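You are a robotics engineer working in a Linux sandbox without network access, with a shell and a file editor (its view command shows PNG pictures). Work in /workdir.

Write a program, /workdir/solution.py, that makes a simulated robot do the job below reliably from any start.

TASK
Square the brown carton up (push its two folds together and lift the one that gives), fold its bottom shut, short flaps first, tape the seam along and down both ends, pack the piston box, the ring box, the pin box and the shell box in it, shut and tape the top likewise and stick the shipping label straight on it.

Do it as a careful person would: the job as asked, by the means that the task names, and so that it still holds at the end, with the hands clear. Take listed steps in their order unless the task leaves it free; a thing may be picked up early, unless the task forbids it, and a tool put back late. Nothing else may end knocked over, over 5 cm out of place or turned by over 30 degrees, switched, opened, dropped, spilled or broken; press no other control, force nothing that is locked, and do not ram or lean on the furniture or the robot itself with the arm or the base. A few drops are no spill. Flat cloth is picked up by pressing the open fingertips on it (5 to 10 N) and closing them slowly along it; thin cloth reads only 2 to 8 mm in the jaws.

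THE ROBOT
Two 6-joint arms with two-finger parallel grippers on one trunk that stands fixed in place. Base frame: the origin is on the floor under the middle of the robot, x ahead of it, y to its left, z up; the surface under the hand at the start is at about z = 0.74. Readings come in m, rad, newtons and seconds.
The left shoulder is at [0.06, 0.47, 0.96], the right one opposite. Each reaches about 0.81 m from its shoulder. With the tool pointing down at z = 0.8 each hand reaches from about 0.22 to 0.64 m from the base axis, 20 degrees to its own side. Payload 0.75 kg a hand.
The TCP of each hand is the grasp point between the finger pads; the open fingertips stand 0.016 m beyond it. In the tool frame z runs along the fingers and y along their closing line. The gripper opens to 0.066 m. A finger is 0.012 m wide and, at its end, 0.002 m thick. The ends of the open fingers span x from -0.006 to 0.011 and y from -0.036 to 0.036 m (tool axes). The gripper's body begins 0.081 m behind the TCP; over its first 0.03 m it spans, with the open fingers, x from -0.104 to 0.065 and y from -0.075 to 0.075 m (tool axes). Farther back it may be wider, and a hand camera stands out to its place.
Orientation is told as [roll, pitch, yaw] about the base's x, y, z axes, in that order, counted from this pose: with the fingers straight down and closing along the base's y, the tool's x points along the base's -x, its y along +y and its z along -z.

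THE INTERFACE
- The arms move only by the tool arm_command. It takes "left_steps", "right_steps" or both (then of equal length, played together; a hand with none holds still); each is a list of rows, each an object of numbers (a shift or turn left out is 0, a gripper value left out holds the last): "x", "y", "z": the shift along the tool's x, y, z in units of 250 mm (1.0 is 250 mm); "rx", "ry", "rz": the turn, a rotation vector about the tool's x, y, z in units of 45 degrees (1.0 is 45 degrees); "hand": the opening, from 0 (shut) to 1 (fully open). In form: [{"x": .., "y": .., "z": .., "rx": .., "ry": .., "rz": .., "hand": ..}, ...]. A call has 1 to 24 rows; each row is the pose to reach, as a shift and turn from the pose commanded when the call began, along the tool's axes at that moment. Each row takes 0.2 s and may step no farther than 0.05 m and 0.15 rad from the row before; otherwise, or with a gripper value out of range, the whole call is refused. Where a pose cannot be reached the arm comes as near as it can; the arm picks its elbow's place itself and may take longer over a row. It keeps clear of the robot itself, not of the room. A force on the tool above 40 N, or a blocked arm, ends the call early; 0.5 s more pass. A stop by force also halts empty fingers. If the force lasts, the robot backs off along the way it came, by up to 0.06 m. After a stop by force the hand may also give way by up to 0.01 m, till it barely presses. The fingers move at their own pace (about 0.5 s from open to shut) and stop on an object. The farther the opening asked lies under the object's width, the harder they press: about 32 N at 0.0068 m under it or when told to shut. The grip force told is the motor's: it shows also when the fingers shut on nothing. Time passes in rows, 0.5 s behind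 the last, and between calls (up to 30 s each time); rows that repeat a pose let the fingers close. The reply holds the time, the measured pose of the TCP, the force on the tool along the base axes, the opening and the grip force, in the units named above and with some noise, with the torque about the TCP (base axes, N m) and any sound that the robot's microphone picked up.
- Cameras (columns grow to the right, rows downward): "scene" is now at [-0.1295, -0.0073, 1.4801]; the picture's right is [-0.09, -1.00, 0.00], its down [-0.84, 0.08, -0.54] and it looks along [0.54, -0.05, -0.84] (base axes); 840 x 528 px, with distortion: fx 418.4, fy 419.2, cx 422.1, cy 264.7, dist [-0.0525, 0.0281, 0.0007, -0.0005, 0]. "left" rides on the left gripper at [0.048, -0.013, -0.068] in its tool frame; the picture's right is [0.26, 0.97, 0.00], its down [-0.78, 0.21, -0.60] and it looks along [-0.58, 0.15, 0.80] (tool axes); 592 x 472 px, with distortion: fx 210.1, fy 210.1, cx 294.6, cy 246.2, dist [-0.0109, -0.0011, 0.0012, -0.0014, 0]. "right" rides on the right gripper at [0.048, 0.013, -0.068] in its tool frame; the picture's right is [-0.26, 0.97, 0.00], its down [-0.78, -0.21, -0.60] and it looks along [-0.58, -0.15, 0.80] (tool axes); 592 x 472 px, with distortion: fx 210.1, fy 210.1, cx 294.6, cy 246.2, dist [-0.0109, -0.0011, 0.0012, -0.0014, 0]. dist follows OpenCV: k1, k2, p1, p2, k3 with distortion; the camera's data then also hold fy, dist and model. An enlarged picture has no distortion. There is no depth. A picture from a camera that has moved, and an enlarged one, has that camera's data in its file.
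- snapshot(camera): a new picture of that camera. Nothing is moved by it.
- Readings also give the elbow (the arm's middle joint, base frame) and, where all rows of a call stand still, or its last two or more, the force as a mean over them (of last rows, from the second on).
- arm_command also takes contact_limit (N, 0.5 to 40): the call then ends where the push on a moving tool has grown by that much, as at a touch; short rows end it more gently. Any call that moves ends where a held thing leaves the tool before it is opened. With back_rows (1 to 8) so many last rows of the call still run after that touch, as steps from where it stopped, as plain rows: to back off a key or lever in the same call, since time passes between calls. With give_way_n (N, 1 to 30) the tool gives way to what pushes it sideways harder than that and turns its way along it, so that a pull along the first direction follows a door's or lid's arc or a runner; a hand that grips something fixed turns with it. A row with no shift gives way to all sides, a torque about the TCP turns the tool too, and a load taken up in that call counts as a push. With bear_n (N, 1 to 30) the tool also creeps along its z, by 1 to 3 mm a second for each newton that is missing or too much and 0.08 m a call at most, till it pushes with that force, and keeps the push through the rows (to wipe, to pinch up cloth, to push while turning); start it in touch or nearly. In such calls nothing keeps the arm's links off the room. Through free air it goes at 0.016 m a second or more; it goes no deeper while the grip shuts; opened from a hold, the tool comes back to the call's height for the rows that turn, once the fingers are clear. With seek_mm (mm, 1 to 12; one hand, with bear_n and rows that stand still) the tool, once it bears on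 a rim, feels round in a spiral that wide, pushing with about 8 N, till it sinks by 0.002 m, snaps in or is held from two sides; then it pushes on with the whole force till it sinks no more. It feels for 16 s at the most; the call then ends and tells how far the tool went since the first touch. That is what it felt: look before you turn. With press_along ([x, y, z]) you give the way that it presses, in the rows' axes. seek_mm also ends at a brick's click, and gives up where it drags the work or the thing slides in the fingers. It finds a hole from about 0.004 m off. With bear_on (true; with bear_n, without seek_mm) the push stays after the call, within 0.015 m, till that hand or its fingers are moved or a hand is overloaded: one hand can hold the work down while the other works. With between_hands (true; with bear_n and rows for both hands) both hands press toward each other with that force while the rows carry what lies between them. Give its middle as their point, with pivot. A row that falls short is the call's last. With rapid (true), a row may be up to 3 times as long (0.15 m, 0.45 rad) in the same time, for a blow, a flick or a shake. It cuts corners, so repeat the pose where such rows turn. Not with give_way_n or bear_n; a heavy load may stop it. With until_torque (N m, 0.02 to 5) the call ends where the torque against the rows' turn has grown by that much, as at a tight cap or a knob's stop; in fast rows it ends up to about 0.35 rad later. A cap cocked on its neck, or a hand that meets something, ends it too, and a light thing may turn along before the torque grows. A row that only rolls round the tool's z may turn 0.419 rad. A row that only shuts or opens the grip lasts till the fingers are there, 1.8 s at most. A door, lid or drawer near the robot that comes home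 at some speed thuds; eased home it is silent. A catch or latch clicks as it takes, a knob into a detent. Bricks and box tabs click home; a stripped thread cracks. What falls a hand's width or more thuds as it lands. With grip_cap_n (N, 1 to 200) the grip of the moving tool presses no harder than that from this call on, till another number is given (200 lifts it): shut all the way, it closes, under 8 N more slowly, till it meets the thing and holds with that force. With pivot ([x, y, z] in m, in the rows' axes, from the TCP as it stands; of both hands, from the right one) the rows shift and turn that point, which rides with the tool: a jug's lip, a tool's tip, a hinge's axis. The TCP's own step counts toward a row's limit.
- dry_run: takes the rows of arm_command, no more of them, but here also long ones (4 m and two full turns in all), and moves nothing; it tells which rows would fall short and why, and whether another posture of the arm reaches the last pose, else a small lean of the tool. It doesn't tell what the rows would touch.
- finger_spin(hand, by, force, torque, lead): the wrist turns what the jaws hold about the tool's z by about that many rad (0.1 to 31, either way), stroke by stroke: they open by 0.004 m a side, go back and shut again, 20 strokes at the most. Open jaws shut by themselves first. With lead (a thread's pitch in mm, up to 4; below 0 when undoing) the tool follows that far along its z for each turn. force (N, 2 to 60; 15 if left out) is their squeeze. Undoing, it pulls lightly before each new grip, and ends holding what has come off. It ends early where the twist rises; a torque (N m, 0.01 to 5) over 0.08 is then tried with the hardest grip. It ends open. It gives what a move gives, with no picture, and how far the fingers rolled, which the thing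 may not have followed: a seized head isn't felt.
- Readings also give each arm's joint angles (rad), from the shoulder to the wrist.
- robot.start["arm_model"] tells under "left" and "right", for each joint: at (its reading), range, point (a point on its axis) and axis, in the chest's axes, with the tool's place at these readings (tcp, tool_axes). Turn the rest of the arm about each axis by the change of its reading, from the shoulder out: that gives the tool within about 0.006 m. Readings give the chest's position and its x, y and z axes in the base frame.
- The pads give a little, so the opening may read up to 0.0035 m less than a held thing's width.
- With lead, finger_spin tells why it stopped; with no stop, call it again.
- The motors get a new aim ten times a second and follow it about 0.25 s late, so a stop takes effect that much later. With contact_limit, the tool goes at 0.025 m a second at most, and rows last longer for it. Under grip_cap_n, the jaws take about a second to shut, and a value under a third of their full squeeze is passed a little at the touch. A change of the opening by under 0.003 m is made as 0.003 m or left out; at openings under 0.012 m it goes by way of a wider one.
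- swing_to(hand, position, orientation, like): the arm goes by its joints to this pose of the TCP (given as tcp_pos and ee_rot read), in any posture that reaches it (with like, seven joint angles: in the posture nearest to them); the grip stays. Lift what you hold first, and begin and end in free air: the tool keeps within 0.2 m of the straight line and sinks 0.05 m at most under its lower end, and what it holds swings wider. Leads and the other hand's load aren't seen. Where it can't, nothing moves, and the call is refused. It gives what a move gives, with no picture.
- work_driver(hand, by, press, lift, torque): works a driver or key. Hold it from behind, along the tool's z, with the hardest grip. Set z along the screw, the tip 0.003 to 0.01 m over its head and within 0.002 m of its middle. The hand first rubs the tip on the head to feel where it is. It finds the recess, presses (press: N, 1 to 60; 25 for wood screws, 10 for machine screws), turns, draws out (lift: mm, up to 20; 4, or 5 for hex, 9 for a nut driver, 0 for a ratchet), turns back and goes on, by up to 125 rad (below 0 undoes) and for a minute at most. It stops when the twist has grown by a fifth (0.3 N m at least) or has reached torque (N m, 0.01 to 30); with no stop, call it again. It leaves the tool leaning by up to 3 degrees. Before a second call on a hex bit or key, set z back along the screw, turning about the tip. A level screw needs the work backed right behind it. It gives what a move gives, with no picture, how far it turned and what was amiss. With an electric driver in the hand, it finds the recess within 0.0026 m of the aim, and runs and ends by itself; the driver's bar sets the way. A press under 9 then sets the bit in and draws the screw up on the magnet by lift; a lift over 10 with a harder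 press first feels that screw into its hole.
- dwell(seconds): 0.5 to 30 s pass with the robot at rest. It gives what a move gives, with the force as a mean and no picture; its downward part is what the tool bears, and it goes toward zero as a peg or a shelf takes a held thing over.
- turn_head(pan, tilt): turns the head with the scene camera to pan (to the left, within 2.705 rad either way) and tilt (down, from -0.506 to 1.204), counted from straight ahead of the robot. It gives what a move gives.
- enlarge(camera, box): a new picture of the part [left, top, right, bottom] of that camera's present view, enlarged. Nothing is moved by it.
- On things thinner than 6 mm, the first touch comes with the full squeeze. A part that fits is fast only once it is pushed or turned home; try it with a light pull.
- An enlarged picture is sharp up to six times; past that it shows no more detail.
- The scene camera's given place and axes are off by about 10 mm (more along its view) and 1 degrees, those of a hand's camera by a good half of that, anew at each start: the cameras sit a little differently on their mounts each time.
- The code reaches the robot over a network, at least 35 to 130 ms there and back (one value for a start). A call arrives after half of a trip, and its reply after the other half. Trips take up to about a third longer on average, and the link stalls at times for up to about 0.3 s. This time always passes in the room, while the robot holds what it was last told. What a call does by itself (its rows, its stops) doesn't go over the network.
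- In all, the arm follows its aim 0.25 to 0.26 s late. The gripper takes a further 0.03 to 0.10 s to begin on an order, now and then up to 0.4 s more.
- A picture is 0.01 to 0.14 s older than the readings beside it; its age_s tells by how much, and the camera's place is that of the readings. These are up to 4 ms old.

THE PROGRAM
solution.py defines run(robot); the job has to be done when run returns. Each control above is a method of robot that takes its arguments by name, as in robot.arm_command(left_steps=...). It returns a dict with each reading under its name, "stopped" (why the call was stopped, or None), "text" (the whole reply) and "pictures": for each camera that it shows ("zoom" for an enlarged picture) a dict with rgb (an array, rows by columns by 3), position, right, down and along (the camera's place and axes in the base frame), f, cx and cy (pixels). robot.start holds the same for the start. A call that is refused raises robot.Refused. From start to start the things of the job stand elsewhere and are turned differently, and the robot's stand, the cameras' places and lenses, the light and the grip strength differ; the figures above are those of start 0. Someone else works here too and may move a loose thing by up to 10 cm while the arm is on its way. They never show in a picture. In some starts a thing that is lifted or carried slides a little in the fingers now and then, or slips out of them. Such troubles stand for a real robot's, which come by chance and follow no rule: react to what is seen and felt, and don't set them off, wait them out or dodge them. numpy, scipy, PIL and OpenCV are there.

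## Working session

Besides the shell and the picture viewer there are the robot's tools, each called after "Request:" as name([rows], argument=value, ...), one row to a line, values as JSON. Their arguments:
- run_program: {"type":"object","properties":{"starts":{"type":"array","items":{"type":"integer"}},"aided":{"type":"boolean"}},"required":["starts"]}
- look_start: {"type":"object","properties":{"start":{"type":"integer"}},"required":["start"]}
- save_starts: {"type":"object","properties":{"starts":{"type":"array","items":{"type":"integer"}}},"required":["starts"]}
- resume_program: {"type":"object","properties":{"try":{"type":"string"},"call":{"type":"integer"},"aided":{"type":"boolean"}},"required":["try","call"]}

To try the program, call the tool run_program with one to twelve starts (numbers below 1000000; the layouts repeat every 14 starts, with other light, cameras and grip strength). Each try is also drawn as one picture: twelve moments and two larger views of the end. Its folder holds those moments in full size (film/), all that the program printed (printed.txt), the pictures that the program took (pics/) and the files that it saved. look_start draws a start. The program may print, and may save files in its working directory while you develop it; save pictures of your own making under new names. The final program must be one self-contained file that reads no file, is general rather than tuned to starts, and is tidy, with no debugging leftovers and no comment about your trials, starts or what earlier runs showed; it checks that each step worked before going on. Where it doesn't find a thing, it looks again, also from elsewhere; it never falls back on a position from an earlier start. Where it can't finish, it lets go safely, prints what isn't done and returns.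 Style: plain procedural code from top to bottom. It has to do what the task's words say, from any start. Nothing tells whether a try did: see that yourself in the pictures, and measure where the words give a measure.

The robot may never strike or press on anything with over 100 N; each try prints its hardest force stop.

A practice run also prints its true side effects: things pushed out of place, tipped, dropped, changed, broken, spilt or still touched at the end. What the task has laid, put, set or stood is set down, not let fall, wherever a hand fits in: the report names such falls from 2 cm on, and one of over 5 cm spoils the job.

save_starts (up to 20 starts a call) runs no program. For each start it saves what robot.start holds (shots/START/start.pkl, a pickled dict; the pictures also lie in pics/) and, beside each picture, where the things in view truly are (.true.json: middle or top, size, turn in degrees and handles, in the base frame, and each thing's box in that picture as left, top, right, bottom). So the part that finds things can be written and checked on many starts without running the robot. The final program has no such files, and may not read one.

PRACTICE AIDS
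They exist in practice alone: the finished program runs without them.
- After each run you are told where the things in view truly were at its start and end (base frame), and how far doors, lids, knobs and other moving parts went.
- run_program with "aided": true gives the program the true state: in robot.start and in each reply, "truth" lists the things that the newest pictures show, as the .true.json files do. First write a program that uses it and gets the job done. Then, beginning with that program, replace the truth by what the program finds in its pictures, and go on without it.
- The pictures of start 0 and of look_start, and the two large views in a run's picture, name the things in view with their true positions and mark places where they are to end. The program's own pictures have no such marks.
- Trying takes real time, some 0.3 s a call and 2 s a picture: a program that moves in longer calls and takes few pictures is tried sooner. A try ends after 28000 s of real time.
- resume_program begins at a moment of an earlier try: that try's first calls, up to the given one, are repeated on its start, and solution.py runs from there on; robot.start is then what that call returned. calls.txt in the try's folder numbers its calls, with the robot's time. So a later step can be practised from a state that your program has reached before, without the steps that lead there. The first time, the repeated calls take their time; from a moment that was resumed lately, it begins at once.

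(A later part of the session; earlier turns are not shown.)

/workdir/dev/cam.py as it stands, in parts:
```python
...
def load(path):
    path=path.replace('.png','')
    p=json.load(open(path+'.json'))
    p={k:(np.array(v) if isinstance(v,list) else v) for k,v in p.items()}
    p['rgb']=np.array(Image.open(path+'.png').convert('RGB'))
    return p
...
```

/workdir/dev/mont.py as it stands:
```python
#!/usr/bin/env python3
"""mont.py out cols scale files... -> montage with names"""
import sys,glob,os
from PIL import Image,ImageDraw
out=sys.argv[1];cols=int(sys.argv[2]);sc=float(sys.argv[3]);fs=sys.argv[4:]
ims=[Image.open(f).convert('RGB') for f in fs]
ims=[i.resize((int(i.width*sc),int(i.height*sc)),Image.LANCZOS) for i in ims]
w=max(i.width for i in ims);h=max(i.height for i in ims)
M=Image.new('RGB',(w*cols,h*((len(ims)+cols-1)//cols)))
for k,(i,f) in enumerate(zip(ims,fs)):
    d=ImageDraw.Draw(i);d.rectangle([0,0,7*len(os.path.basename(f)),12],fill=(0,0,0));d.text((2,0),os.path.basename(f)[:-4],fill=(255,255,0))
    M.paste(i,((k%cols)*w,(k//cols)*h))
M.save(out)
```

View /workdir/m1.png

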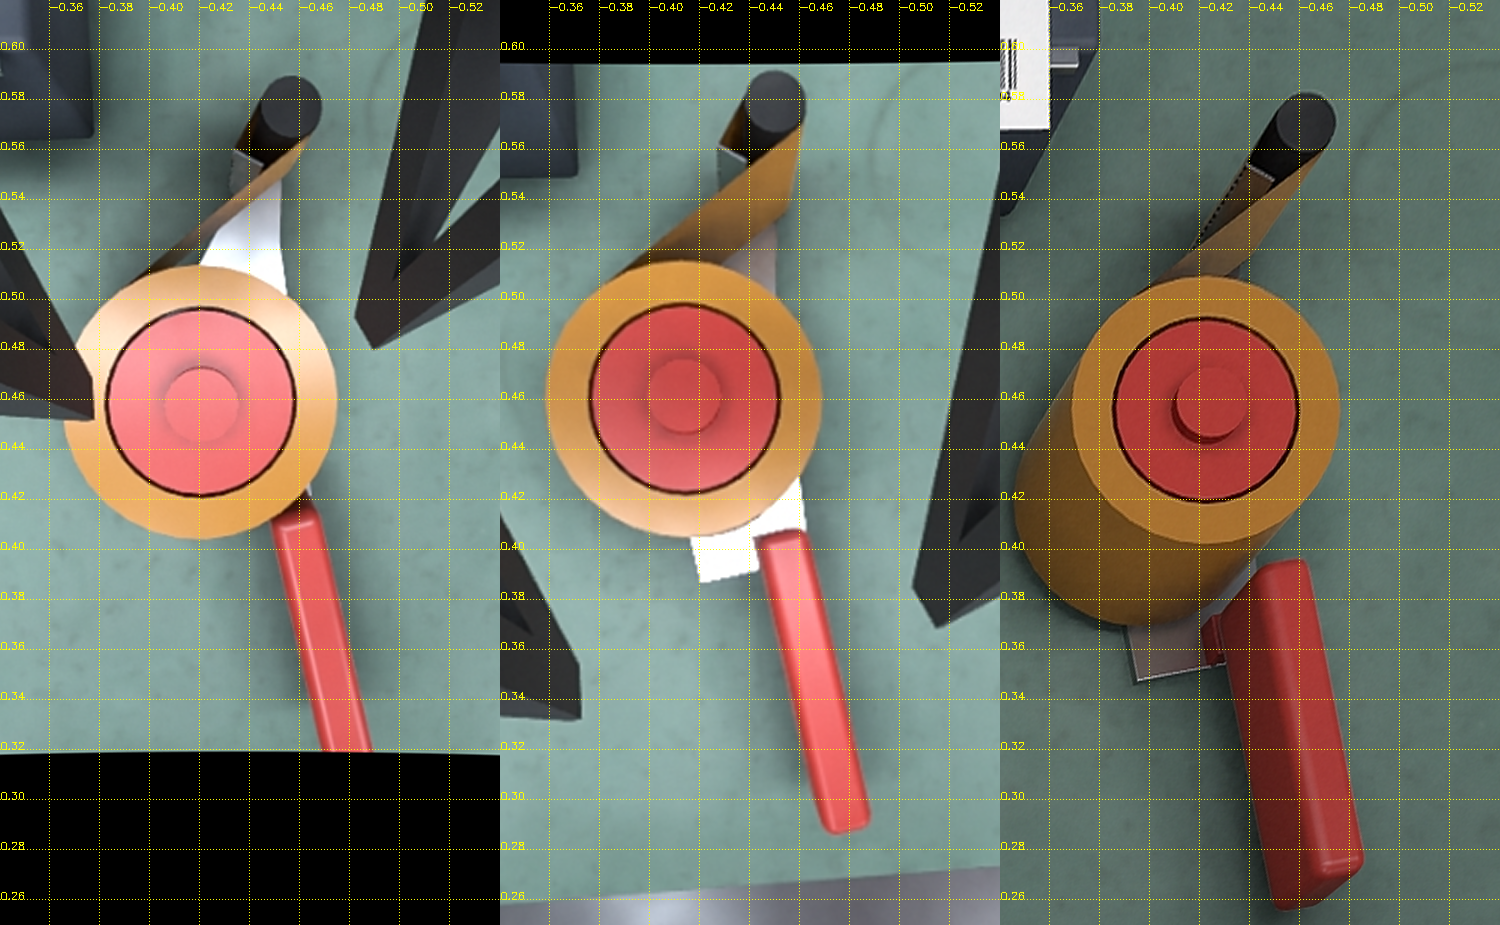

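```bash
cd /workdir; cat > dev/core.py <<'EOF'
import numpy as np
import cv2
from scipy.spatial.transform import Rotation

TABLE = 0.74
DOWN = np.diag([-1.0, 1.0, -1.0])
SIDE = {'left': -1.0, 'right': 1.0}
HANDS = ('left', 'right')
JOINT_RANGE = np.array([[-3.05, 3.05], [-1.81, 1.22], [0.035, 3.1], [-3.05, 3.05], [-1.83, 2.19], [-3.05, 3.05]])
UPPER_ARM, ARM_OFFSET, FOREARM, HAND_LENGTH = 0.3059, 0.1970, 0.3, 0.1998
TIP = 0.016
S = {}


def vec(*a):
    return np.array(a, float)


def unit(v):
    return np.asarray(v, float) / np.linalg.norm(v)


def rot(axis, deg):
    if isinstance(axis, str):
        axis = np.eye(3)['xyz'.index(axis)]
    return Rotation.from_rotvec(unit(axis) * np.radians(deg)).as_matrix()


def pose(p=(0, 0, 0), R=None):
    T = np.eye(4)
    T[:3, 3] = p
    if R is not None:
        T[:3, :3] = R
    return T


def inv(T):
    return pose(-T[:3, :3].T @ T[:3, 3], T[:3, :3].T)


def apply(T, P):
    return np.asarray(P, float) @ T[:3, :3].T + T[:3, 3]


def shifted(T, d):
    return pose(T[:3, 3] + d, T[:3, :3])


def turn_between(A, B):
    return Rotation.from_matrix(A[:3, :3].T @ B[:3, :3]).as_rotvec()


def blend(A, B, t):
    return pose(A[:3, 3] + t * (B[:3, 3] - A[:3, 3]), A[:3, :3] @ Rotation.from_rotvec(t * turn_between(A, B)).as_matrix())


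def axes(z, y=None, x=None):
    z = unit(z)
    if y is not None:
        x = unit(np.cross(y, z))
    y = unit(np.cross(z, x))
    return np.c_[np.cross(y, z), y, z]


def at_tip(p, R):
    return pose(np.asarray(p, float) - R[:, 2] * TIP, R)


def shoulder(hand):
    return vec(0.06, -0.47 * SIDE[hand], 0.96)


def forward(hand, q):
    s, d = SIDE[hand], np.degrees(q)
    R1 = rot('z', s * d[0])
    elbow = shoulder(hand) + R1 @ rot('y', d[1] + np.degrees(ARM_OFFSET)) @ vec(0, 0, UPPER_ARM)
    R3 = R1 @ rot('y', d[1] + d[2])
    wrist = elbow + R3[:, 2] * FOREARM
    R = R3 @ rot('z', s * d[3]) @ rot('y', d[4]) @ rot('z', s * d[5])
    return pose(wrist + R[:, 2] * HAND_LENGTH, R)


def postures(hand, T):
    s = SIDE[hand]
    w = T[:3, 3] - T[:3, 2] * HAND_LENGTH - shoulder(hand)
    reach = np.linalg.norm(w)
    c = (reach ** 2 - UPPER_ARM ** 2 - FOREARM ** 2) / (2 * UPPER_ARM * FOREARM)
    if abs(c) > 1:
        return []
    bend, heading = np.arccos(c), np.arctan2(w[1], w[0])
    upper = np.arctan2(np.hypot(w[0], w[1]), w[2]) - np.arctan2(FOREARM * np.sin(bend), UPPER_ARM + FOREARM * c)
    M = (rot('z', np.degrees(heading)) @ rot('y', np.degrees(upper + bend))).T @ T[:3, :3]
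    out = []
    for k in (1, -1):
        q = vec(s * heading, upper - ARM_OFFSET, bend + ARM_OFFSET, s * np.arctan2(k * M[1, 2], k * M[0, 2]),
                k * np.arccos(np.clip(M[2, 2], -1, 1)), s * np.arctan2(k * M[2, 1], -k * M[2, 0]))
        if np.all(q > JOINT_RANGE[:, 0]) and np.all(q < JOINT_RANGE[:, 1]):
            out.append(q)
    return out


def joints(hand):
    return np.delete(S['now'][hand + '_joint angles'], 2)


def measured(hand):
    r = S['now']
    return pose(r[hand + '_tcp_pos'], Rotation.from_euler('xyz', r[hand + '_ee_rot']).as_matrix() @ DOWN)


def call(name, **args):
    r = getattr(S['robot'], name)(**args)
    if 'clock' in r:
        S['now'] = r
    trace(name, args, r)
    return r


def swing(hand, T, like=None):
    args = {}
    if like is not None:
        args['like'] = [float(a) for a in np.insert(like, 2, 0.0)]
    r = call('swing_to', hand=hand, position=T[:3, 3].tolist(),
             orientation=Rotation.from_matrix(T[:3, :3] @ DOWN).as_euler('xyz').tolist(), **args)
    S['aim'][hand] = measured(hand) if r['stopped'] else T
    return r


def play(paths, grips=None, **options):
    """Send rows of absolute poses, 24 to a call. Returns why it stopped, or None."""
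    grips = grips or {}
    n = len(next(iter(paths.values())))
    for a in range(0, n, 24):
        args = {}
        for hand, path in paths.items():
            rows = []
            for T in path[a:a + 24]:
                d = inv(S['aim'][hand]) @ T
                row = dict(zip(('x', 'y', 'z'), (d[:3, 3] / 0.25).tolist()))
                row.update(zip(('rx', 'ry', 'rz'), (turn_between(np.eye(4), d) / (np.pi / 4)).tolist()))
                if hand in grips:
                    row['hand'] = float(np.clip(grips[hand] / 0.066, 0, 1))
                rows.append(row)
            args[hand + '_steps'] = rows
        r = call('arm_command', **args, **options)
        for hand, path in paths.items():
            S['aim'][hand] = measured(hand) if r['stopped'] else path[a:a + 24][-1]
        if r['stopped']:
            return r['stopped']
    return None


def move(goals, speed=0.2, grips=None, turn=0.7, **options):
    """Straight moves through the given poses, all hands in step."""
    goals = {h: (g if isinstance(g, list) else [g]) for h, g in goals.items()}
    last = {h: S['aim'][h] for h in goals}
    paths = {h: [] for h in goals}
    for i in range(max(len(g) for g in goals.values())):
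        to = {h: g[min(i, len(g) - 1)] for h, g in goals.items()}
        n = max(max(np.linalg.norm(to[h][:3, 3] - last[h][:3, 3]) / (0.2 * speed),
                    np.linalg.norm(turn_between(last[h], to[h])) / (0.2 * turn)) for h in goals)
        n = max(1, int(np.ceil(n)))
        for h in goals:
            paths[h] += [blend(last[h], to[h], (k + 1) / n) for k in range(n)]
        last = to
    return play(paths, grips, **options)


def grip(hand, width, rows=2, **options):
    return play({hand: [S['aim'][hand]] * rows}, {hand: width}, **options)


def picture(camera='scene'):
    return call('snapshot', camera=camera)['pictures'][camera]
EOF
cat > dev/devtools.py <<'EOF'

import pickle, os, sys, time
np.set_printoptions(precision=3, suppress=True, linewidth=200)
LOG = []
def trace(name, args, r):
    S['n'] = S.get('n', 0) + 1
    if 'truth' in r:
        S.setdefault('truth', {})
        S['seen'] = [t['name'] for t in r['truth']]
        for t in r['truth']:
            S['truth'][t['name']] = t
    with open('log.pkl', 'ab') as f:
        pickle.dump((S['n'], name, args, {k: v for k, v in r.items() if k != 'pictures'}, {h: S['aim'][h].copy() for h in HANDS}), f)
    if r.get('stopped'):
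        print('  #%d %s STOPPED: %s' % (S['n'], name, r['stopped']))
    extra = [l for l in r['text'].split('\n') if l.split(':')[0] not in KNOWN and 'allow a turn' not in l and l != 'taken' and 'of its own' not in l and not l.startswith('stopped')]
    if extra:
        print('  #%d %s' % (S['n'], ' | '.join(extra)[:400]))
KNOWN = {'clock', 'chest position', 'chest axes', 'head pan, tilt'} | {h + '_' + k for h in HANDS for k in ('tcp_pos', 'ee_rot', 'wrist_force', 'wrist_torque', 'opening', 'grasp_force', 'joint angles', 'elbow')}
def begin(robot, resume=None):
    if resume:
        S.update(pickle.load(open('/workdir/runs/%s/state_%d.pkl' % resume, 'rb')))
        S['robot'] = robot
        if 'clock' in robot.start: S['now'] = robot.start
        return
    S.update(robot=robot, now=robot.start, n=0)
    S['aim'] = {h: measured(h) for h in HANDS}
    S['truth'] = {t['name']: t for t in robot.start.get('truth', [])}
def mark(tag=''):
    pickle.dump({k: ({a: b for a, b in v.items() if a != 'pictures'} if k == 'now' else v) for k, v in S.items() if k != 'robot'}, open('state_%d.pkl' % S['n'], 'wb'))
    print('MARK', S['n'], tag, 't=%.0f' % S['now']['clock'])
def show(hand, tag=''):
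    M = measured(hand); A = S['aim'][hand]; r = S['now']
    print('#%d %s %s p' % (S['n'], tag, hand[0]), M[:3, 3], 'lag mm', np.round((A[:3, 3] - M[:3, 3]) * 1000).astype(int), 'deg', np.round(np.degrees(M[:3, :3] @ turn_between(M, A)), 1), 'F', r[hand + '_wrist_force'], 'o', r[hand + '_opening'], r[hand + '_grasp_force'])
def angles(tag=''):
    out = []
    for n in S.get('seen', []):
        t = S['truth'][n]
        if 'now' in t:
            out.append('%s=%.0f' % (''.join(w[0] for w in n.split()[2:]), t['now']))
    c = S['truth'].get('brown carton', {})
    print('#%d %s' % (S['n'], tag), ' '.join(sorted(out)), c.get('centre'), c.get('yaw'), c.get('tilt'))
def zoom(P, half, camera='scene'):
    p = S.get('lastscene')
    if p is None or camera != 'scene':
        p = picture(camera)
        if camera == 'scene': S['lastscene'] = {k: v for k, v in p.items() if k != 'rgb'}
    d = np.array(P) - p['position']; z = d @ p['along']
    u, v, w = p['cx'] + p['f'] * (d @ p['right']) / z, p['cy'] + p['f'] * (d @ p['down']) / z, half * p['f'] / z
    return call('enlarge', camera=camera, box=[int(max(0, u - w)), int(max(0, v - w * .63)), int(min(839, u + w)), int(min(527, v + w * .63))])['pictures']['zoom']
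EOF
cat > dev/x.sh <<'EOF'
#!/bin/bash
# x.sh exp.py : solution.py = core + devtools + experiment
cd /workdir; cat dev/core.py dev/devtools.py "$@" > solution.py; python3 -m py_compile solution.py
EOF
chmod +x dev/x.sh
cat > dev/e1.py <<'EOF'

def run(robot):
    begin(robot)
    call('turn_head', pan=0.0, tilt=0.85)
    RL = rot('x', -40) @ rot('z', -90) @ DOWN
    RR = rot('x', 40) @ rot('z', 90) @ DOWN
    x = 0.415
    swing('left', at_tip((x, 0.16, 0.86), RL)); show('left'); print(joints('left'), postures('left', measured('left')))
    swing('right', at_tip((x, -0.24, 0.86), RR)); show('right'); print(joints('right'), postures('right', measured('right')))
    move({'left': at_tip((x, 0.16, 0.76), RL), 'right': at_tip((x, -0.24, 0.76), RR)}); show('left'); show('right')
    for z in (0.75, 0.745, 0.74, 0.735):
        move({'left': at_tip((x, 0.16, z), RL), 'right': at_tip((x, -0.24, z), RR)}); show('left'); show('right')
    zoom((x, 0.15, 0.77), 0.12); zoom((x, -0.23, 0.77), 0.12)
    move({'left': at_tip((x, 0.135, 0.742), RL), 'right': at_tip((x, -0.215, 0.742), RR)}, 0.05); show('left'); show('right')
    mark()
    zoom((x, -0.04, 0.8), 0.3)
    for a in (0, 10, 20, 40, 60, 75, 90):
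        r = 0.15 - 0.02
        move({'right': at_tip((x, -0.07 - r * np.cos(np.radians(a)), 0.742 + r * np.sin(np.radians(a))), RR)}, 0.05); show('left'); show('right')
        zoom((x, -0.04, 0.8), 0.3); angles(a)
    mark()
    move({'right': shifted(S['aim']['right'], (0, -0.12, 0.0))}, 0.05)
    zoom((x, -0.04, 0.8), 0.3); angles()
    call('dwell', seconds=5); angles()
EOF
dev/x.sh dev/e1.py
```

```text
(no output)
```

Request:
run_program(starts=[6], aided=true)

```text
start 6: the program ran to its end; ended at 35 s after 30 calls; force stops 2, the hardest at 40 N; side effects: none; picture: runs/004_start6/film.png
truly, at the start (base frame, m): brown carton middle [0.415, 0.035, 0.742], turned -90.0 degrees; piston box middle [0.56, 0.275, 0.766], turned -33.0 degrees; brown carton inside top [0.37, 0.035, 0.818], turned -90.0 degrees; ring box middle [0.335, 0.339, 0.75], turned -177.0 degrees; pin box middle [0.611, 0.187, 0.752], turned -18.0 degrees; shell box middle [0.448, 0.37, 0.754], turned -120.0 degrees; shipping label middle [0.615, -0.31, 0.815], turned -90.0 degrees; brown carton back bottom flap middle [0.326, -0.115, 0.751], turned to 0.0 degrees (shut 90.0, open 0.0); brown carton back wall middle [0.415, -0.115, 0.751], turned to 178.0 degrees (shut 90.0, open 0.0); brown carton front bottom flap middle [0.326, 0.035, 0.742], turned to 0.0 degrees (shut 90.0, open 0.0); brown carton left bottom flap middle [0.33, 0.065, 0.748], turned to 0.0 degrees (shut 90.0, open 0.0); brown carton left wall middle [0.415, 0.065, 0.748], turned to 2.0 degrees (shut 90.0, open 0.0); brown carton back top flap middle [0.504, -0.115, 0.751], turned to 0.0 degrees (shut 90.0, open 0.0); brown carton front top flap middle [0.504, 0.035, 0.742], turned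 to 0.0 degrees (shut 90.0, open 0.0); brown carton left top flap middle [0.5, 0.065, 0.748], turned to 0.0 degrees (shut 90.0, open 0.0); label feeder middle [0.641, -0.31, 0.777], turned -90.0 degrees
truly, at the end (base frame, m): brown carton middle [0.45, 0.072, 0.742], turned -84.0 degrees; piston box middle [0.56, 0.275, 0.766], turned -33.0 degrees; brown carton inside top [0.405, 0.067, 0.818], turned -84.0 degrees; ring box middle [0.335, 0.339, 0.75], turned -177.0 degrees; pin box middle [0.611, 0.187, 0.752], turned -18.0 degrees; shell box middle [0.448, 0.37, 0.754], turned -120.0 degrees; shipping label middle [0.615, -0.31, 0.815], turned -90.0 degrees; brown carton left wall middle [0.447, 0.102, 0.748], turned to 2.0 degrees (shut 90.0, open 0.0); brown carton left top flap middle [0.531, 0.11, 0.748], turned to 0.2 degrees (shut 90.0, open 0.0); brown carton left bottom flap middle [0.362, 0.093, 0.748], turned to 0.2 degrees (shut 90.0, open 0.0); brown carton front top flap middle [0.538, 0.08, 0.742], turned to -0.0 degrees (shut 90.0, open 0.0); brown carton front bottom flap middle [0.361, 0.063, 0.742], turned to 0.1 degrees (shut 90.0, open 0.0); red tape gun middle [0.429, -0.436, 0.769], turned 10.0 degrees; label feeder middle [0.641, -0.31, 0.777], turned -90.0 degrees; brown carton right wall middle [0.468, -0.108, 0.744], turned to 2.0 degrees (shut 90.0, open 0.0); brown carton right bottom flap middle [0.383, -0.116, 0.744], turned to -0.0 degrees (shut 90.0, open 0.0)
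truly, parts that move: brown carton back bottom flap turns from 90 (shut) to 0 (open) degrees: 0 at the start, 0 to 0 on the way, 0 at the end; brown carton back wall turns from 90 (shut) to 0 (open) degrees: 178 at the start, 177.5 to 178 on the way, 178 at the end; brown carton front bottom flap turns from 90 (shut) to 0 (open) degrees: 0 at the start, 0 to 0.1 on the way, 0.1 at the end; brown carton left bottom flap turns from 90 (shut) to 0 (open) degrees: 0 at the start, 0 to 0.2 on the way, 0.2 at the end; brown carton left wall turns from 90 (shut) to 0 (open) degrees: 2 at the start, 2 to 2.5 on the way, 2 at the end; brown carton back top flap turns from 90 (shut) to 0 (open) degrees: 0 at the start, 0 to 0 on the way, 0 at the end; brown carton front top flap turns from 90 (shut) to 0 (open) degrees: 0 at the start, 0 to 0 on the way, -0 at the end; brown carton left top flap turns from 90 (shut) to 0 (open) degrees: 0 at the start, 0 to 0.2 on the way, 0.2 at the end
-0 [0.416, 0.041, 0.742] -92.0 0
  #18 stops so far: 2, the hardest at 40 N
#18  l p [0.419 0.155 0.759] lag mm [ -4 -10  -5] deg [-0.1  0.4 -0.4] F [-4.0, 9.6, 11.0] o 0.066 0.1
#18  r p [ 0.415 -0.225  0.779] lag mm [ 0 22 19] deg [ 2.3 -0.4 -0. ] F [-1.1, -19.8, -2.6] o 0.066 0.0
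#19 20 bbf=0 btf=0 bw=178 fbf=0 ftf=0 lbf=0 ltf=0 lw=2 rbf=-0 [0.417, 0.043, 0.748] -91.0 3
  #20 stops so far: 2, the hardest at 40 N
#20  l p [0.422 0.159 0.759] lag mm [ -7 -14  -5] deg [-0.3  0.6 -0.4] F [-3.4, 15.4, 12.5] o 0.066 0.2
#20  r p [ 0.426 -0.215  0.819] lag mm [-11  35  19] deg [2.7 0.5 1.1] F [-1.0, -28.5, 1.2] o 0.0657 0.0
#21 40 bbf=0 btf=0 bw=178 fbf=0 ftf=0 lbf=0 ltf=0 lw=2 rbf=-0 [0.422, 0.049, 0.759] -90.0 9
  #22 arm_command STOPPED: stopped in row 5 (right hand): the arm was blocked (hand on something outside); the commanded pose is now the measured one
  #22 stops so far: 3, the hardest at 40 N
#22  l p [0.425 0.163 0.759] lag mm [-10 -18  -5] deg [-0.4  0.5 -1.2] F [-0.5, 3.2, 5.3] o 0.066 0.2
#22  r p [ 0.45  -0.207  0.851] lag mm [0 0 0] deg [0. 0. 0.] F [2.5, -0.3, 0.8] o 0.066 0.0
#23 60 bbf=0 btf=0 bw=178 fbf=0 ftf=0 lbf=0 ltf=0 lw=2 rbf=-0 [0.431, 0.055, 0.768] -87.0 14
  #24 arm_command STOPPED: stopped in row 11 (right hand): the arm was blocked (hand on something outside); the commanded pose is now the measured one
  #24 stops so far: 4, the hardest at 40 N
#24  l p [0.432 0.174 0.759] lag mm [-17 -29  -5] deg [-0.8  0.7 -2.2] F [-0.6, 3.0, 4.4] o 0.066 0.0
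#24  r p [ 0.462 -0.192  0.867] lag mm [0 0 0] deg [0. 0. 0.] F [2.8, -0.5, 0.9] o 0.066 0.1
#25 75 bbf=0 btf=0 bw=178 fbf=0 ftf=-0 lbf=0 ltf=0 lw=2 rbf=-0 [0.44, 0.068, 0.772] -86.0 17
  #26 arm_command STOPPED: stopped in row 11 (right hand): the arm was blocked (hand on something outside); the commanded pose is now the measured one
  #26 stops so far: 5, the hardest at 40 N
#26  l p [0.439 0.185 0.76 ] lag mm [-24 -40  -5] deg [-1.2  0.8 -3.1] F [-1.4, 2.2, 4.9] o 0.066 0.2
#26  r p [ 0.475 -0.176  0.883] lag mm [0 0 0] deg [0. 0. 0.] F [1.5, 0.0, 0.3] o 0.066 0.1
#27 90 bbf=0 btf=0 bw=178 fbf=0 ftf=-0 lbf=0 ltf=0 lw=2 rbf=-0 [0.449, 0.081, 0.777] -84.0 19
MARK 27  t=26
  #28 stops so far: 5, the hardest at 40 N
#29  bw=178 fbf=0 ftf=-0 lbf=0 ltf=0 lw=2 rbf=-0 [0.45, 0.072, 0.742] -84.0 0
  #30 left_mean force: [-0.07, 0.14, -0.01] | right_mean force: [4.0, 0.92, -1.96] | stops so far: 5, the hardest at 40 N
#30  bw=178 fbf=0 ftf=-0 lbf=0 ltf=0 lw=2 rbf=-0 [0.45, 0.072, 0.742] -84.0 0
```

```bash
cd /workdir/runs/004_start6; head -42 printed.txt | cut -c1-220; cd pics; ../../../dev/mont.py /workdir/m1.png 3 0.75 $(ls *zoom.png | sed -n '1,3p;5p;7p;9p')
```

```text
#2  l p [0.415 0.172 0.871] lag mm [ 0 -1  2] deg [-0.3 -0.5  0.1] F [0.6, 0.2, 0.8] o 0.066 0.0
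[ 0.447  0.375  1.894  0.946  0.792 -1.785] [array([ 0.446,  0.375,  1.894,  0.947,  0.795, -1.787]), array([ 0.446,  0.375,  1.894, -2.194, -0.795,  1.354])]
#3  r p [ 0.411 -0.251  0.857] lag mm [ 4  0 15] deg [ 0.8 -2.1 -0.2] F [5.3, 0.6, -2.1] o 0.066 0.0
[ 0.255  0.34   2.011  0.934  0.881 -1.962] [array([ 0.255,  0.339,  2.013,  0.934,  0.88 , -1.96 ]), array([ 0.255,  0.339,  2.013, -2.208, -0.88 ,  1.181])]
#4  l p [0.414 0.172 0.771] lag mm [ 1 -2  1] deg [-0.3 -0.5  0.3] F [-0.9, 0.3, 1.4] o 0.066 0.1
#4  r p [ 0.413 -0.253  0.772] lag mm [2 2 0] deg [ 0.1 -0.1 -0.3] F [0.1, 0.9, 1.9] o 0.066 0.0
#5  l p [0.413 0.173 0.759] lag mm [ 2 -3  3] deg [-0.3 -0.6  0.3] F [-1.2, 0.7, 1.9] o 0.066 0.1
#5  r p [ 0.411 -0.253  0.761] lag mm [4 3 2] deg [ 0.2 -0.4 -0.2] F [-0.5, 0.3, 2.6] o 0.066 0.0
#6  l p [0.413 0.173 0.758] lag mm [ 2 -3 -1] deg [-0.2 -0.6  0.1] F [-7.8, 8.1, 14.0] o 0.066 0.1
#6  r p [ 0.411 -0.253  0.758] lag mm [ 4  3 -1] deg [ 0.1 -0.3 -0.2] F [-4.8, -3.3, 9.8] o 0.0653 0.0
#7  l p [0.414 0.173 0.758] lag mm [ 1 -3 -6] deg [ 0.1 -0.7 -0. ] F [-11.7, 15.6, 24.9] o 0.066 0.6
#7  r p [ 0.412 -0.253  0.757] lag mm [ 3  3 -5] deg [-0.1 -0.  -0.3] F [-11.3, -8.8, 19.8] o 0.064 0.0
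  #8 arm_command STOPPED: stopped in row 1 (left hand): the force on the tool passed its limit at 40 N (the readings are from after the stop); the commanded pose is now the measured one
  #8 stops so far: 1, the hardest at 40 N
#8  l p [0.413 0.173 0.758] lag mm [0 0 0] deg [0. 0. 0.] F [-2.9, 2.2, 7.9] o 0.066 0.1
#8  r p [ 0.412 -0.254  0.758] lag mm [0 0 0] deg [0. 0. 0.] F [-0.5, 0.1, 1.1] o 0.0644 0.1
  #12 stops so far: 1, the hardest at 40 N
#12  l p [0.417 0.152 0.759] lag mm [-3 -7 -4] deg [ 0.1  0.5 -0.1] F [-6.1, 13.6, 13.2] o 0.066 0.1
#12  r p [ 0.416 -0.234  0.758] lag mm [-1  8 -4] deg [0.  0.2 0.9] F [-12.0, -13.3, 17.3] o 0.0644 0.0
MARK 12  t=13
  #14 arm_command STOPPED: stopped in row 2 (right hand): the force on the tool passed its limit at 40 N (the readings are from after the stop); the commanded pose is now the measured one
  #14 stops so far: 2, the hardest at 40 N
#14  l p [0.418 0.151 0.759] lag mm [-3 -6 -5] deg [ 0.1  0.3 -0.5] F [-2.5, 2.0, 6.4] o 0.066 0.0
#14  r p [ 0.419 -0.232  0.758] lag mm [0 0 0] deg [0. 0. 0.] F [-0.8, -1.9, 2.0] o 0.0653 0.0
#15 0 bbf=0 btf=0 bw=178 fbf=0 ftf=0 lbf=0 ltf=0 lw=2 rbf=-0 [0.416, 0.04, 0.742] -91.0 0
  #16 stops so far: 2, the hardest at 40 N
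#16  l p [0.418 0.153 0.759] lag mm [-4 -8 -4] deg [ 0.   0.3 -0.4] F [-3.1, 7.4, 9.7] o 0.066 0.0
#16  r p [ 0.413 -0.228  0.759] lag mm [ 2 20 18] deg [ 1.8 -0.5  0.4] F [-1.7, -17.6, -2.2] o 0.066 0.0
#17 10 bbf=0 btf=0 bw=178 fbf=0 ftf=0 lbf=0 ltf=0 lw=2 rbf=-0 [0.416, 0.041, 0.742] -92.0 0
  #18 stops so far: 2, the hardest at 40 N
#18  l p [0.419 0.155 0.759] lag mm [ -4 -10  -5] deg [-0.1  0.4 -0.4] F [-4.0, 9.6, 11.0] o 0.066 0.1
#18  r p [ 0.415 -0.225  0.779] lag mm [ 0 22 19] deg [ 2.3 -0.4 -0. ] F [-1.1, -19.8, -2.6] o 0.066 0.0
#19 20 bbf=0 btf=0 bw=178 fbf=0 ftf=0 lbf=0 ltf=0 lw=2 rbf=-0 [0.417, 0.043, 0.748] -91.0 3
  #20 stops so far: 2, the hardest at 40 N
#20  l p [0.422 0.159 0.759] lag mm [ -7 -14  -5] deg [-0.3  0.6 -0.4] F [-3.4, 15.4, 12.5] o 0.066 0.2
#20  r p [ 0.426 -0.215  0.819] lag mm [-11  35  19] deg [2.7 0.5 1.1] F [-1.0, -28.5, 1.2] o 0.0657 0.0
#21 40 bbf=0 btf=0 bw=178 fbf=0 ftf=0 lbf=0 ltf=0 lw=2 rbf=-0 [0.422, 0.049, 0.759] -90.0 9
  #22 arm_command STOPPED: stopped in row 5 (right hand): the arm was blocked (hand on something outside); the commanded pose is now the measured one
  #22 stops so far: 3, the hardest at 40 N
#22  l p [0.425 0.163 0.759] lag mm [-10 -18  -5] deg [-0.4  0.5 -1.2] F [-0.5, 3.2, 5.3] o 0.066 0.2
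#22  r p [ 0.45  -0.207  0.851] lag mm [0 0 0] deg [0. 0. 0.] F [2.5, -0.3, 0.8] o 0.066 0.0
#23 60 bbf=0 btf=0 bw=178 fbf=0 ftf=0 lbf=0 ltf=0 lw=2 rbf=-0 [0.431, 0.055, 0.768] -87.0 14
```

View /workdir/m1.png

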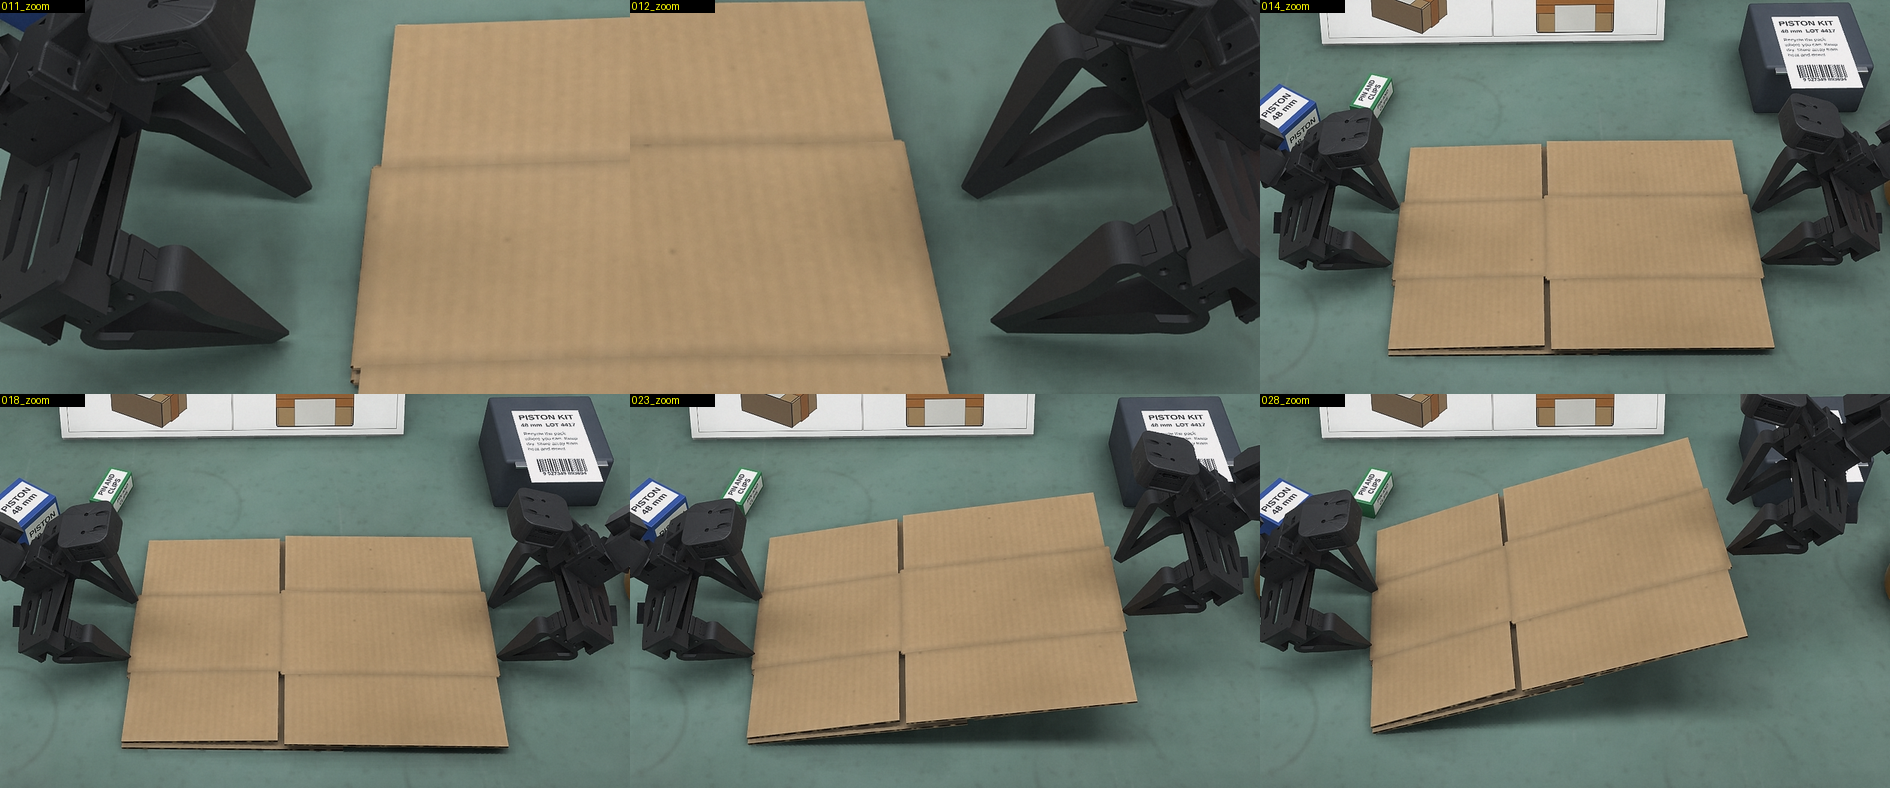

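```bash
cd /workdir; sed -i "s/and not l.startswith('stopped')/and not l.startswith('stop')/" dev/devtools.py; sed -i "s/'%s=%.0f' % (''.join/'%s=%.1f' % (''.join/" dev/devtools.py; cat > dev/e1.py <<'EOF'

def touch(hand, step=0.001):
    f0 = S['now'][hand + '_wrist_force'][2]
    move({hand: shifted(S['aim'][hand], (0, 0, -0.04))}, 0.02, contact_limit=5)
    show(hand, 'touch')
    return measured(hand)[2, 3]

def run(robot):
    begin(robot)
    call('turn_head', pan=0.0, tilt=0.85)
    RL = rot('x', -45) @ DOWN
    RR = rot('x', 45) @ DOWN
    x = 0.415
    swing('left', at_tip((x, 0.16, 0.86), RL)); grip('left', 0)
    swing('right', at_tip((x, -0.24, 0.86), RR)); grip('right', 0)
    move({'left': at_tip((x, 0.16, 0.76), RL), 'right': at_tip((x, -0.24, 0.76), RR)}); show('left'); show('right')
    zl = touch('left') - 0.0113; zr = touch('right') - 0.0113
    mark()
    for h in (0.006, 0.003, 0.009):
        move({'left': at_tip((x, 0.16, zl + 0.001), RL), 'right': at_tip((x, -0.24, zr + h), RR)}, 0.05); show('left'); show('right')
        for d in (0.0, 0.015, 0.03):
            move({'left': at_tip((x, 0.14 - d, zl + 0.001), RL), 'right': at_tip((x, -0.22 + d, zr + h), RR)}, 0.03); show('left'); show('right')
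            if d == 0: zoom((x, 0.15, 0.75), 0.08); zoom((x, -0.23, 0.75), 0.08)
            else: zoom((x, -0.04, 0.8), 0.3)
            angles((h, d))
            if S['truth']['brown carton left wall']['now'] > 8: return
EOF
dev/x.sh dev/e1.py
```

```text
(no output)
```

Request:
run_program(starts=[6], aided=true)

```text
start 6: the program ran to its end; ended at 30 s after 33 calls; force stops 3, the hardest at 40 N; side effects: pk carton right is still touched; pk carton left is still touched; picture: runs/005_start6/film.png
truly, at the start (base frame, m): brown carton middle [0.415, 0.035, 0.742], turned -90.0 degrees; piston box middle [0.56, 0.275, 0.766], turned -33.0 degrees; brown carton inside top [0.37, 0.035, 0.818], turned -90.0 degrees; ring box middle [0.335, 0.339, 0.75], turned -177.0 degrees; pin box middle [0.611, 0.187, 0.752], turned -18.0 degrees; shell box middle [0.448, 0.37, 0.754], turned -120.0 degrees; shipping label middle [0.615, -0.31, 0.815], turned -90.0 degrees; brown carton back bottom flap middle [0.326, -0.115, 0.751], turned to 0.0 degrees (shut 90.0, open 0.0); brown carton back wall middle [0.415, -0.115, 0.751], turned to 178.0 degrees (shut 90.0, open 0.0); brown carton front bottom flap middle [0.326, 0.035, 0.742], turned to 0.0 degrees (shut 90.0, open 0.0); brown carton left bottom flap middle [0.33, 0.065, 0.748], turned to 0.0 degrees (shut 90.0, open 0.0); brown carton left wall middle [0.415, 0.065, 0.748], turned to 2.0 degrees (shut 90.0, open 0.0); brown carton back top flap middle [0.504, -0.115, 0.751], turned to 0.0 degrees (shut 90.0, open 0.0); brown carton front top flap middle [0.504, 0.035, 0.742], turned to 0.0 degrees (shut 90.0, open 0.0); brown carton left top flap middle [0.5, 0.065, 0.748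], turned to 0.0 degrees (shut 90.0, open 0.0); label feeder middle [0.641, -0.31, 0.777], turned -90.0 degrees
truly, at the end (base frame, m): brown carton middle [0.465, 0.036, 0.742], turned -92.0 degrees; piston box middle [0.56, 0.275, 0.766], turned -33.0 degrees; brown carton inside top [0.421, 0.037, 0.818], turned -92.0 degrees; ring box middle [0.335, 0.339, 0.75], turned -177.0 degrees; pin box middle [0.611, 0.187, 0.752], turned -18.0 degrees; shell box middle [0.448, 0.37, 0.754], turned -120.0 degrees; shipping label middle [0.615, -0.31, 0.815], turned -90.0 degrees; brown carton right wall middle [0.46, -0.144, 0.744], turned to 2.0 degrees (shut 90.0, open 0.0); brown carton left wall middle [0.466, 0.066, 0.748], turned to 2.0 degrees (shut 90.0, open 0.0); brown carton left bottom flap middle [0.381, 0.068, 0.748], turned to -0.1 degrees (shut 90.0, open 0.0); brown carton right bottom flap middle [0.375, -0.142, 0.744], turned to 0.3 degrees (shut 90.0, open 0.0); brown carton back wall middle [0.461, -0.114, 0.751], turned to 178.0 degrees (shut 90.0, open 0.0); brown carton front bottom flap middle [0.376, 0.038, 0.742], turned to 0.4 degrees (shut 90.0, open 0.0); brown carton back bottom flap middle [0.372, -0.112, 0.751], turned to 0.0 degrees (shut 90.0, open 0.0); brown carton left top flap middle [0.551, 0.063, 0.748], turned to 0.0 degrees (shut 90.0, open 0.0); brown carton back top flap middle [0.55, -0.117, 0.751], turned to 0.0 degrees (shut 90.0, open 0.0)
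truly, parts that move: brown carton back bottom flap turns from 90 (shut) to 0 (open) degrees: 0 at the start, 0 to 0 on the way, 0 at the end; brown carton back wall turns from 90 (shut) to 0 (open) degrees: 178 at the start, 178 to 178 on the way, 178 at the end; brown carton front bottom flap turns from 90 (shut) to 0 (open) degrees: 0 at the start, 0 to 0.4 on the way, 0.4 at the end; brown carton left bottom flap turns from 90 (shut) to 0 (open) degrees: 0 at the start, -0.1 to 0 on the way, -0.1 at the end; brown carton left wall turns from 90 (shut) to 0 (open) degrees: 2 at the start, 2 to 2 on the way, 2 at the end; brown carton back top flap turns from 90 (shut) to 0 (open) degrees: 0 at the start, 0 to 0 on the way, 0 at the end; brown carton front top flap turns from 90 (shut) to 0 (open) degrees: 0 at the start, 0 to 0.1 on the way, 0.1 at the end; brown carton left top flap turns from 90 (shut) to 0 (open) degrees: 0 at the start, 0 to 0 on the way, 0 at the end
g mm [-2 -3  0] deg [0.2 0.2 0.2] F [2.7, 1.9, -0.7] o 0.0 22.4
#19  l p [0.412 0.153 0.754] lag mm [ 3 -2 -2] deg [ 0.2 -0.   0.1] F [-2.4, 1.5, 1.3] o 0.0 0.0
#19  r p [ 0.413 -0.234  0.754] lag mm [ 2  2 -1] deg [ 0.1 -0.3 -0.2] F [-3.3, -0.9, 2.4] o 0.0 21.9
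#21 (0.003, 0.0) bbf=0.0 btf=0.0 bw=178.0 fbf=0.1 ftf=0.1 lbf=0.0 ltf=0.0 lw=2.0 [0.432, 0.036, 0.742] -91.0 0
#22  l p [0.42  0.151 0.755] lag mm [ -5 -14  -3] deg [-0.3  0.4 -0.9] F [-5.4, 18.8, 7.9] o 0.0 0.0
#22  r p [ 0.419 -0.231  0.754] lag mm [-4 15 -1] deg [0.6 0.3 0.8] F [-6.3, -17.2, 8.8] o 0.0 21.9
#23 (0.003, 0.015) bbf=0.0 btf=0.0 bw=178.0 fbf=0.1 ftf=0.1 lbf=0.0 ltf=0.0 lw=2.0 rbf=0.0 [0.439, 0.037, 0.742] -91.0 0
  #24 arm_command STOPPED: stopped in row 3 (left hand): the force on the tool passed its limit at 40 N (the readings are from after the stop); the commanded pose is now the measured one
#24  l p [0.43  0.151 0.755] lag mm [0 0 0] deg [0. 0. 0.] F [-0.5, 3.4, 2.5] o 0.0 0.3
#24  r p [ 0.428 -0.233  0.754] lag mm [0 0 0] deg [0. 0. 0.] F [-0.8, -3.4, 3.0] o 0.0 21.5
#25 (0.003, 0.03) bbf=0.0 btf=0.0 bw=178.0 fbf=0.1 ftf=0.1 lbf=0.0 ltf=0.0 lw=2.0 rbf=0.0 [0.45, 0.036, 0.742] -91.0 0
#26  l p [0.417 0.167 0.752] lag mm [-3  5  1] deg [ 0.4 -0.2 -0.5] F [7.0, -3.6, -0.3] o 0.0 0.0
#26  r p [ 0.411 -0.249  0.751] lag mm [ 4 -2  8] deg [ 0.2 -0.6  0.1] F [3.7, 1.3, -4.6] o 0.0 22.1
#27  l p [0.413 0.151 0.754] lag mm [ 2  0 -2] deg [0.2 0.1 0.1] F [-2.6, 1.6, 1.5] o 0.0 0.0
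#27  r p [ 0.409 -0.233  0.753] lag mm [6 2 6] deg [ 0.1 -0.9 -0.1] F [-2.8, -0.9, -0.6] o 0.0 22.3
#29 (0.009, 0.0) bbf=0.0 btf=0.0 bw=178.0 fbf=0.1 ftf=0.1 lbf=0.0 ltf=0.0 lw=2.0 [0.449, 0.036, 0.742] -91.0 0
#30  l p [0.42  0.151 0.755] lag mm [ -5 -14  -3] deg [-0.2  0.5 -1.1] F [-6.0, 17.9, 6.1] o 0.0 0.1
#30  r p [ 0.415 -0.231  0.753] lag mm [ 0 15  6] deg [ 0.8 -0.4  0.8] F [-5.3, -16.4, 4.9] o 0.0 22.1
#31 (0.009, 0.015) bbf=0.0 btf=0.0 bw=178.0 fbf=0.1 ftf=0.1 lbf=0.0 ltf=0.0 lw=2.0 rbf=0.0 [0.456, 0.036, 0.742] -91.0 0
  #32 arm_command STOPPED: stopped in row 3 (left hand): the force on the tool passed its limit at 40 N (the readings are from after the stop); the commanded pose is now the measured one
#32  l p [0.429 0.15  0.755] lag mm [0 0 0] deg [0. 0. 0.] F [-0.3, 2.1, 1.8] o 0.0 0.1
#32  r p [ 0.423 -0.232  0.753] lag mm [0 0 0] deg [0. 0. 0.] F [1.0, -1.4, 2.3] o 0.0 22.3
#33 (0.009, 0.03) bbf=0.0 btf=0.0 bw=178.0 fbf=0.4 ftf=0.1 lbf=-0.1 ltf=0.0 lw=2.0 rbf=0.3 [0.465, 0.036, 0.742] -92.0 0
```

```bash
cd /workdir/runs/005_start6; head -24 printed.txt | cut -c1-200; cd pics; ../../../dev/mont.py /workdir/m1.png 2 0.9 $(ls *zoom.png | sed -n '1,2p')
```

```text
  #3 left_mean force: [1.39, -0.37, 1.78] | right_mean force: [-0.62, -1.17, -0.46]
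  #5 left_mean force: [0.25, -0.2, 1.42] | right_mean force: [4.82, 1.02, -2.35]
#6  l p [0.409 0.175 0.768] lag mm [ 6 -4  3] deg [-0.3 -0.9  0.3] F [-2.8, 1.8, 2.1] o 0.0 22.0
#6  r p [ 0.41  -0.252  0.771] lag mm [5 1 1] deg [ 0.1 -0.4 -0.3] F [-1.7, 0.2, 1.7] o 0.0 21.4
  #7 arm_command STOPPED: stopped in row 7 (left hand): the force on the tool changed by as much as was asked; the commanded pose now lies on the row's line, as far along as the tool got
#7 touch l p [0.41  0.175 0.751] lag mm [0 0 0] deg [0. 0. 0.] F [-0.7, 1.6, 3.0] o 0.0 22.4
  #8 arm_command STOPPED: stopped in row 9 (right hand): the force on the tool changed by as much as was asked; the commanded pose now lies on the row's line, as far along as the tool got
#8 touch r p [ 0.408 -0.252  0.75 ] lag mm [0 0 0] deg [0. 0. 0.] F [0.5, -2.5, 6.3] o 0.0 21.7
MARK 8  t=14
#9  l p [0.412 0.173 0.752] lag mm [ 3 -2  0] deg [-0.1 -0.5  0. ] F [-2.2, 1.0, 1.5] o 0.0 22.2
#9  r p [ 0.408 -0.252  0.75 ] lag mm [7 1 6] deg [-0.1 -1.4  0. ] F [-3.3, -1.0, 2.9] o 0.0 21.8
#10  l p [0.414 0.153 0.757] lag mm [ 1 -2 -5] deg [0.1 0.2 0.3] F [-3.7, 2.3, 2.4] o 0.0 22.4
#10  r p [ 0.41  -0.234  0.753] lag mm [5 3 3] deg [ 0.2 -0.8 -0.2] F [-1.4, -1.1, -0.2] o 0.0 21.8
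#13 (0.006, 0.0) bbf=0.0 btf=0.0 bw=178.0 fbf=0.0 ftf=0.0 lbf=0.0 ltf=0.0 lw=2.0 [0.415, 0.035, 0.742] -90.0 0
#14  l p [0.421 0.149 0.757] lag mm [ -6 -13  -4] deg [-0.2  0.6 -0.6] F [-6.8, 20.1, 11.4] o 0.0 22.4
#14  r p [ 0.415 -0.232  0.753] lag mm [ 0 16  3] deg [ 0.6 -0.4  0.7] F [-5.9, -19.2, 9.7] o 0.0 21.3
#15 (0.006, 0.015) bbf=0.0 btf=0.0 bw=178.0 fbf=0.1 ftf=0.0 lbf=0.0 ltf=0.0 lw=2.0 rbf=-0.0 [0.421, 0.037, 0.742] -90.0 0
  #16 arm_command STOPPED: stopped in row 3 (left hand): the force on the tool passed its limit at 40 N (the readings are from after the stop); the commanded pose is now the measured one
#16  l p [0.432 0.148 0.757] lag mm [0 0 0] deg [0. 0. 0.] F [-0.6, 2.9, 3.9] o 0.0017 4.0
#16  r p [ 0.423 -0.233  0.753] lag mm [0 0 0] deg [0. 0. 0.] F [0.8, 0.1, -0.8] o 0.0 22.4
#17 (0.006, 0.03) bbf=0.0 btf=0.0 bw=178.0 fbf=0.1 ftf=0.1 lbf=0.0 ltf=0.0 lw=2.0 rbf=0.0 [0.432, 0.036, 0.742] -91.0 0
#18  l p [0.417 0.168 0.752] lag mm [-3  3  0] deg [ 0.5  0.1 -0.5] F [5.0, -4.7, 0.4] o 0.0 0.0
#18  r p [ 0.417 -0.249  0.753] lag mm [-2 -3  0] deg [0.2 0.2 0.2] F [2.7, 1.9, -0.7] o 0.0 22.4
#19  l p [0.412 0.153 0.754] lag mm [ 3 -2 -2] deg [ 0.2 -0.   0.1] F [-2.4, 1.5, 1.3] o 0.0 0.0
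```

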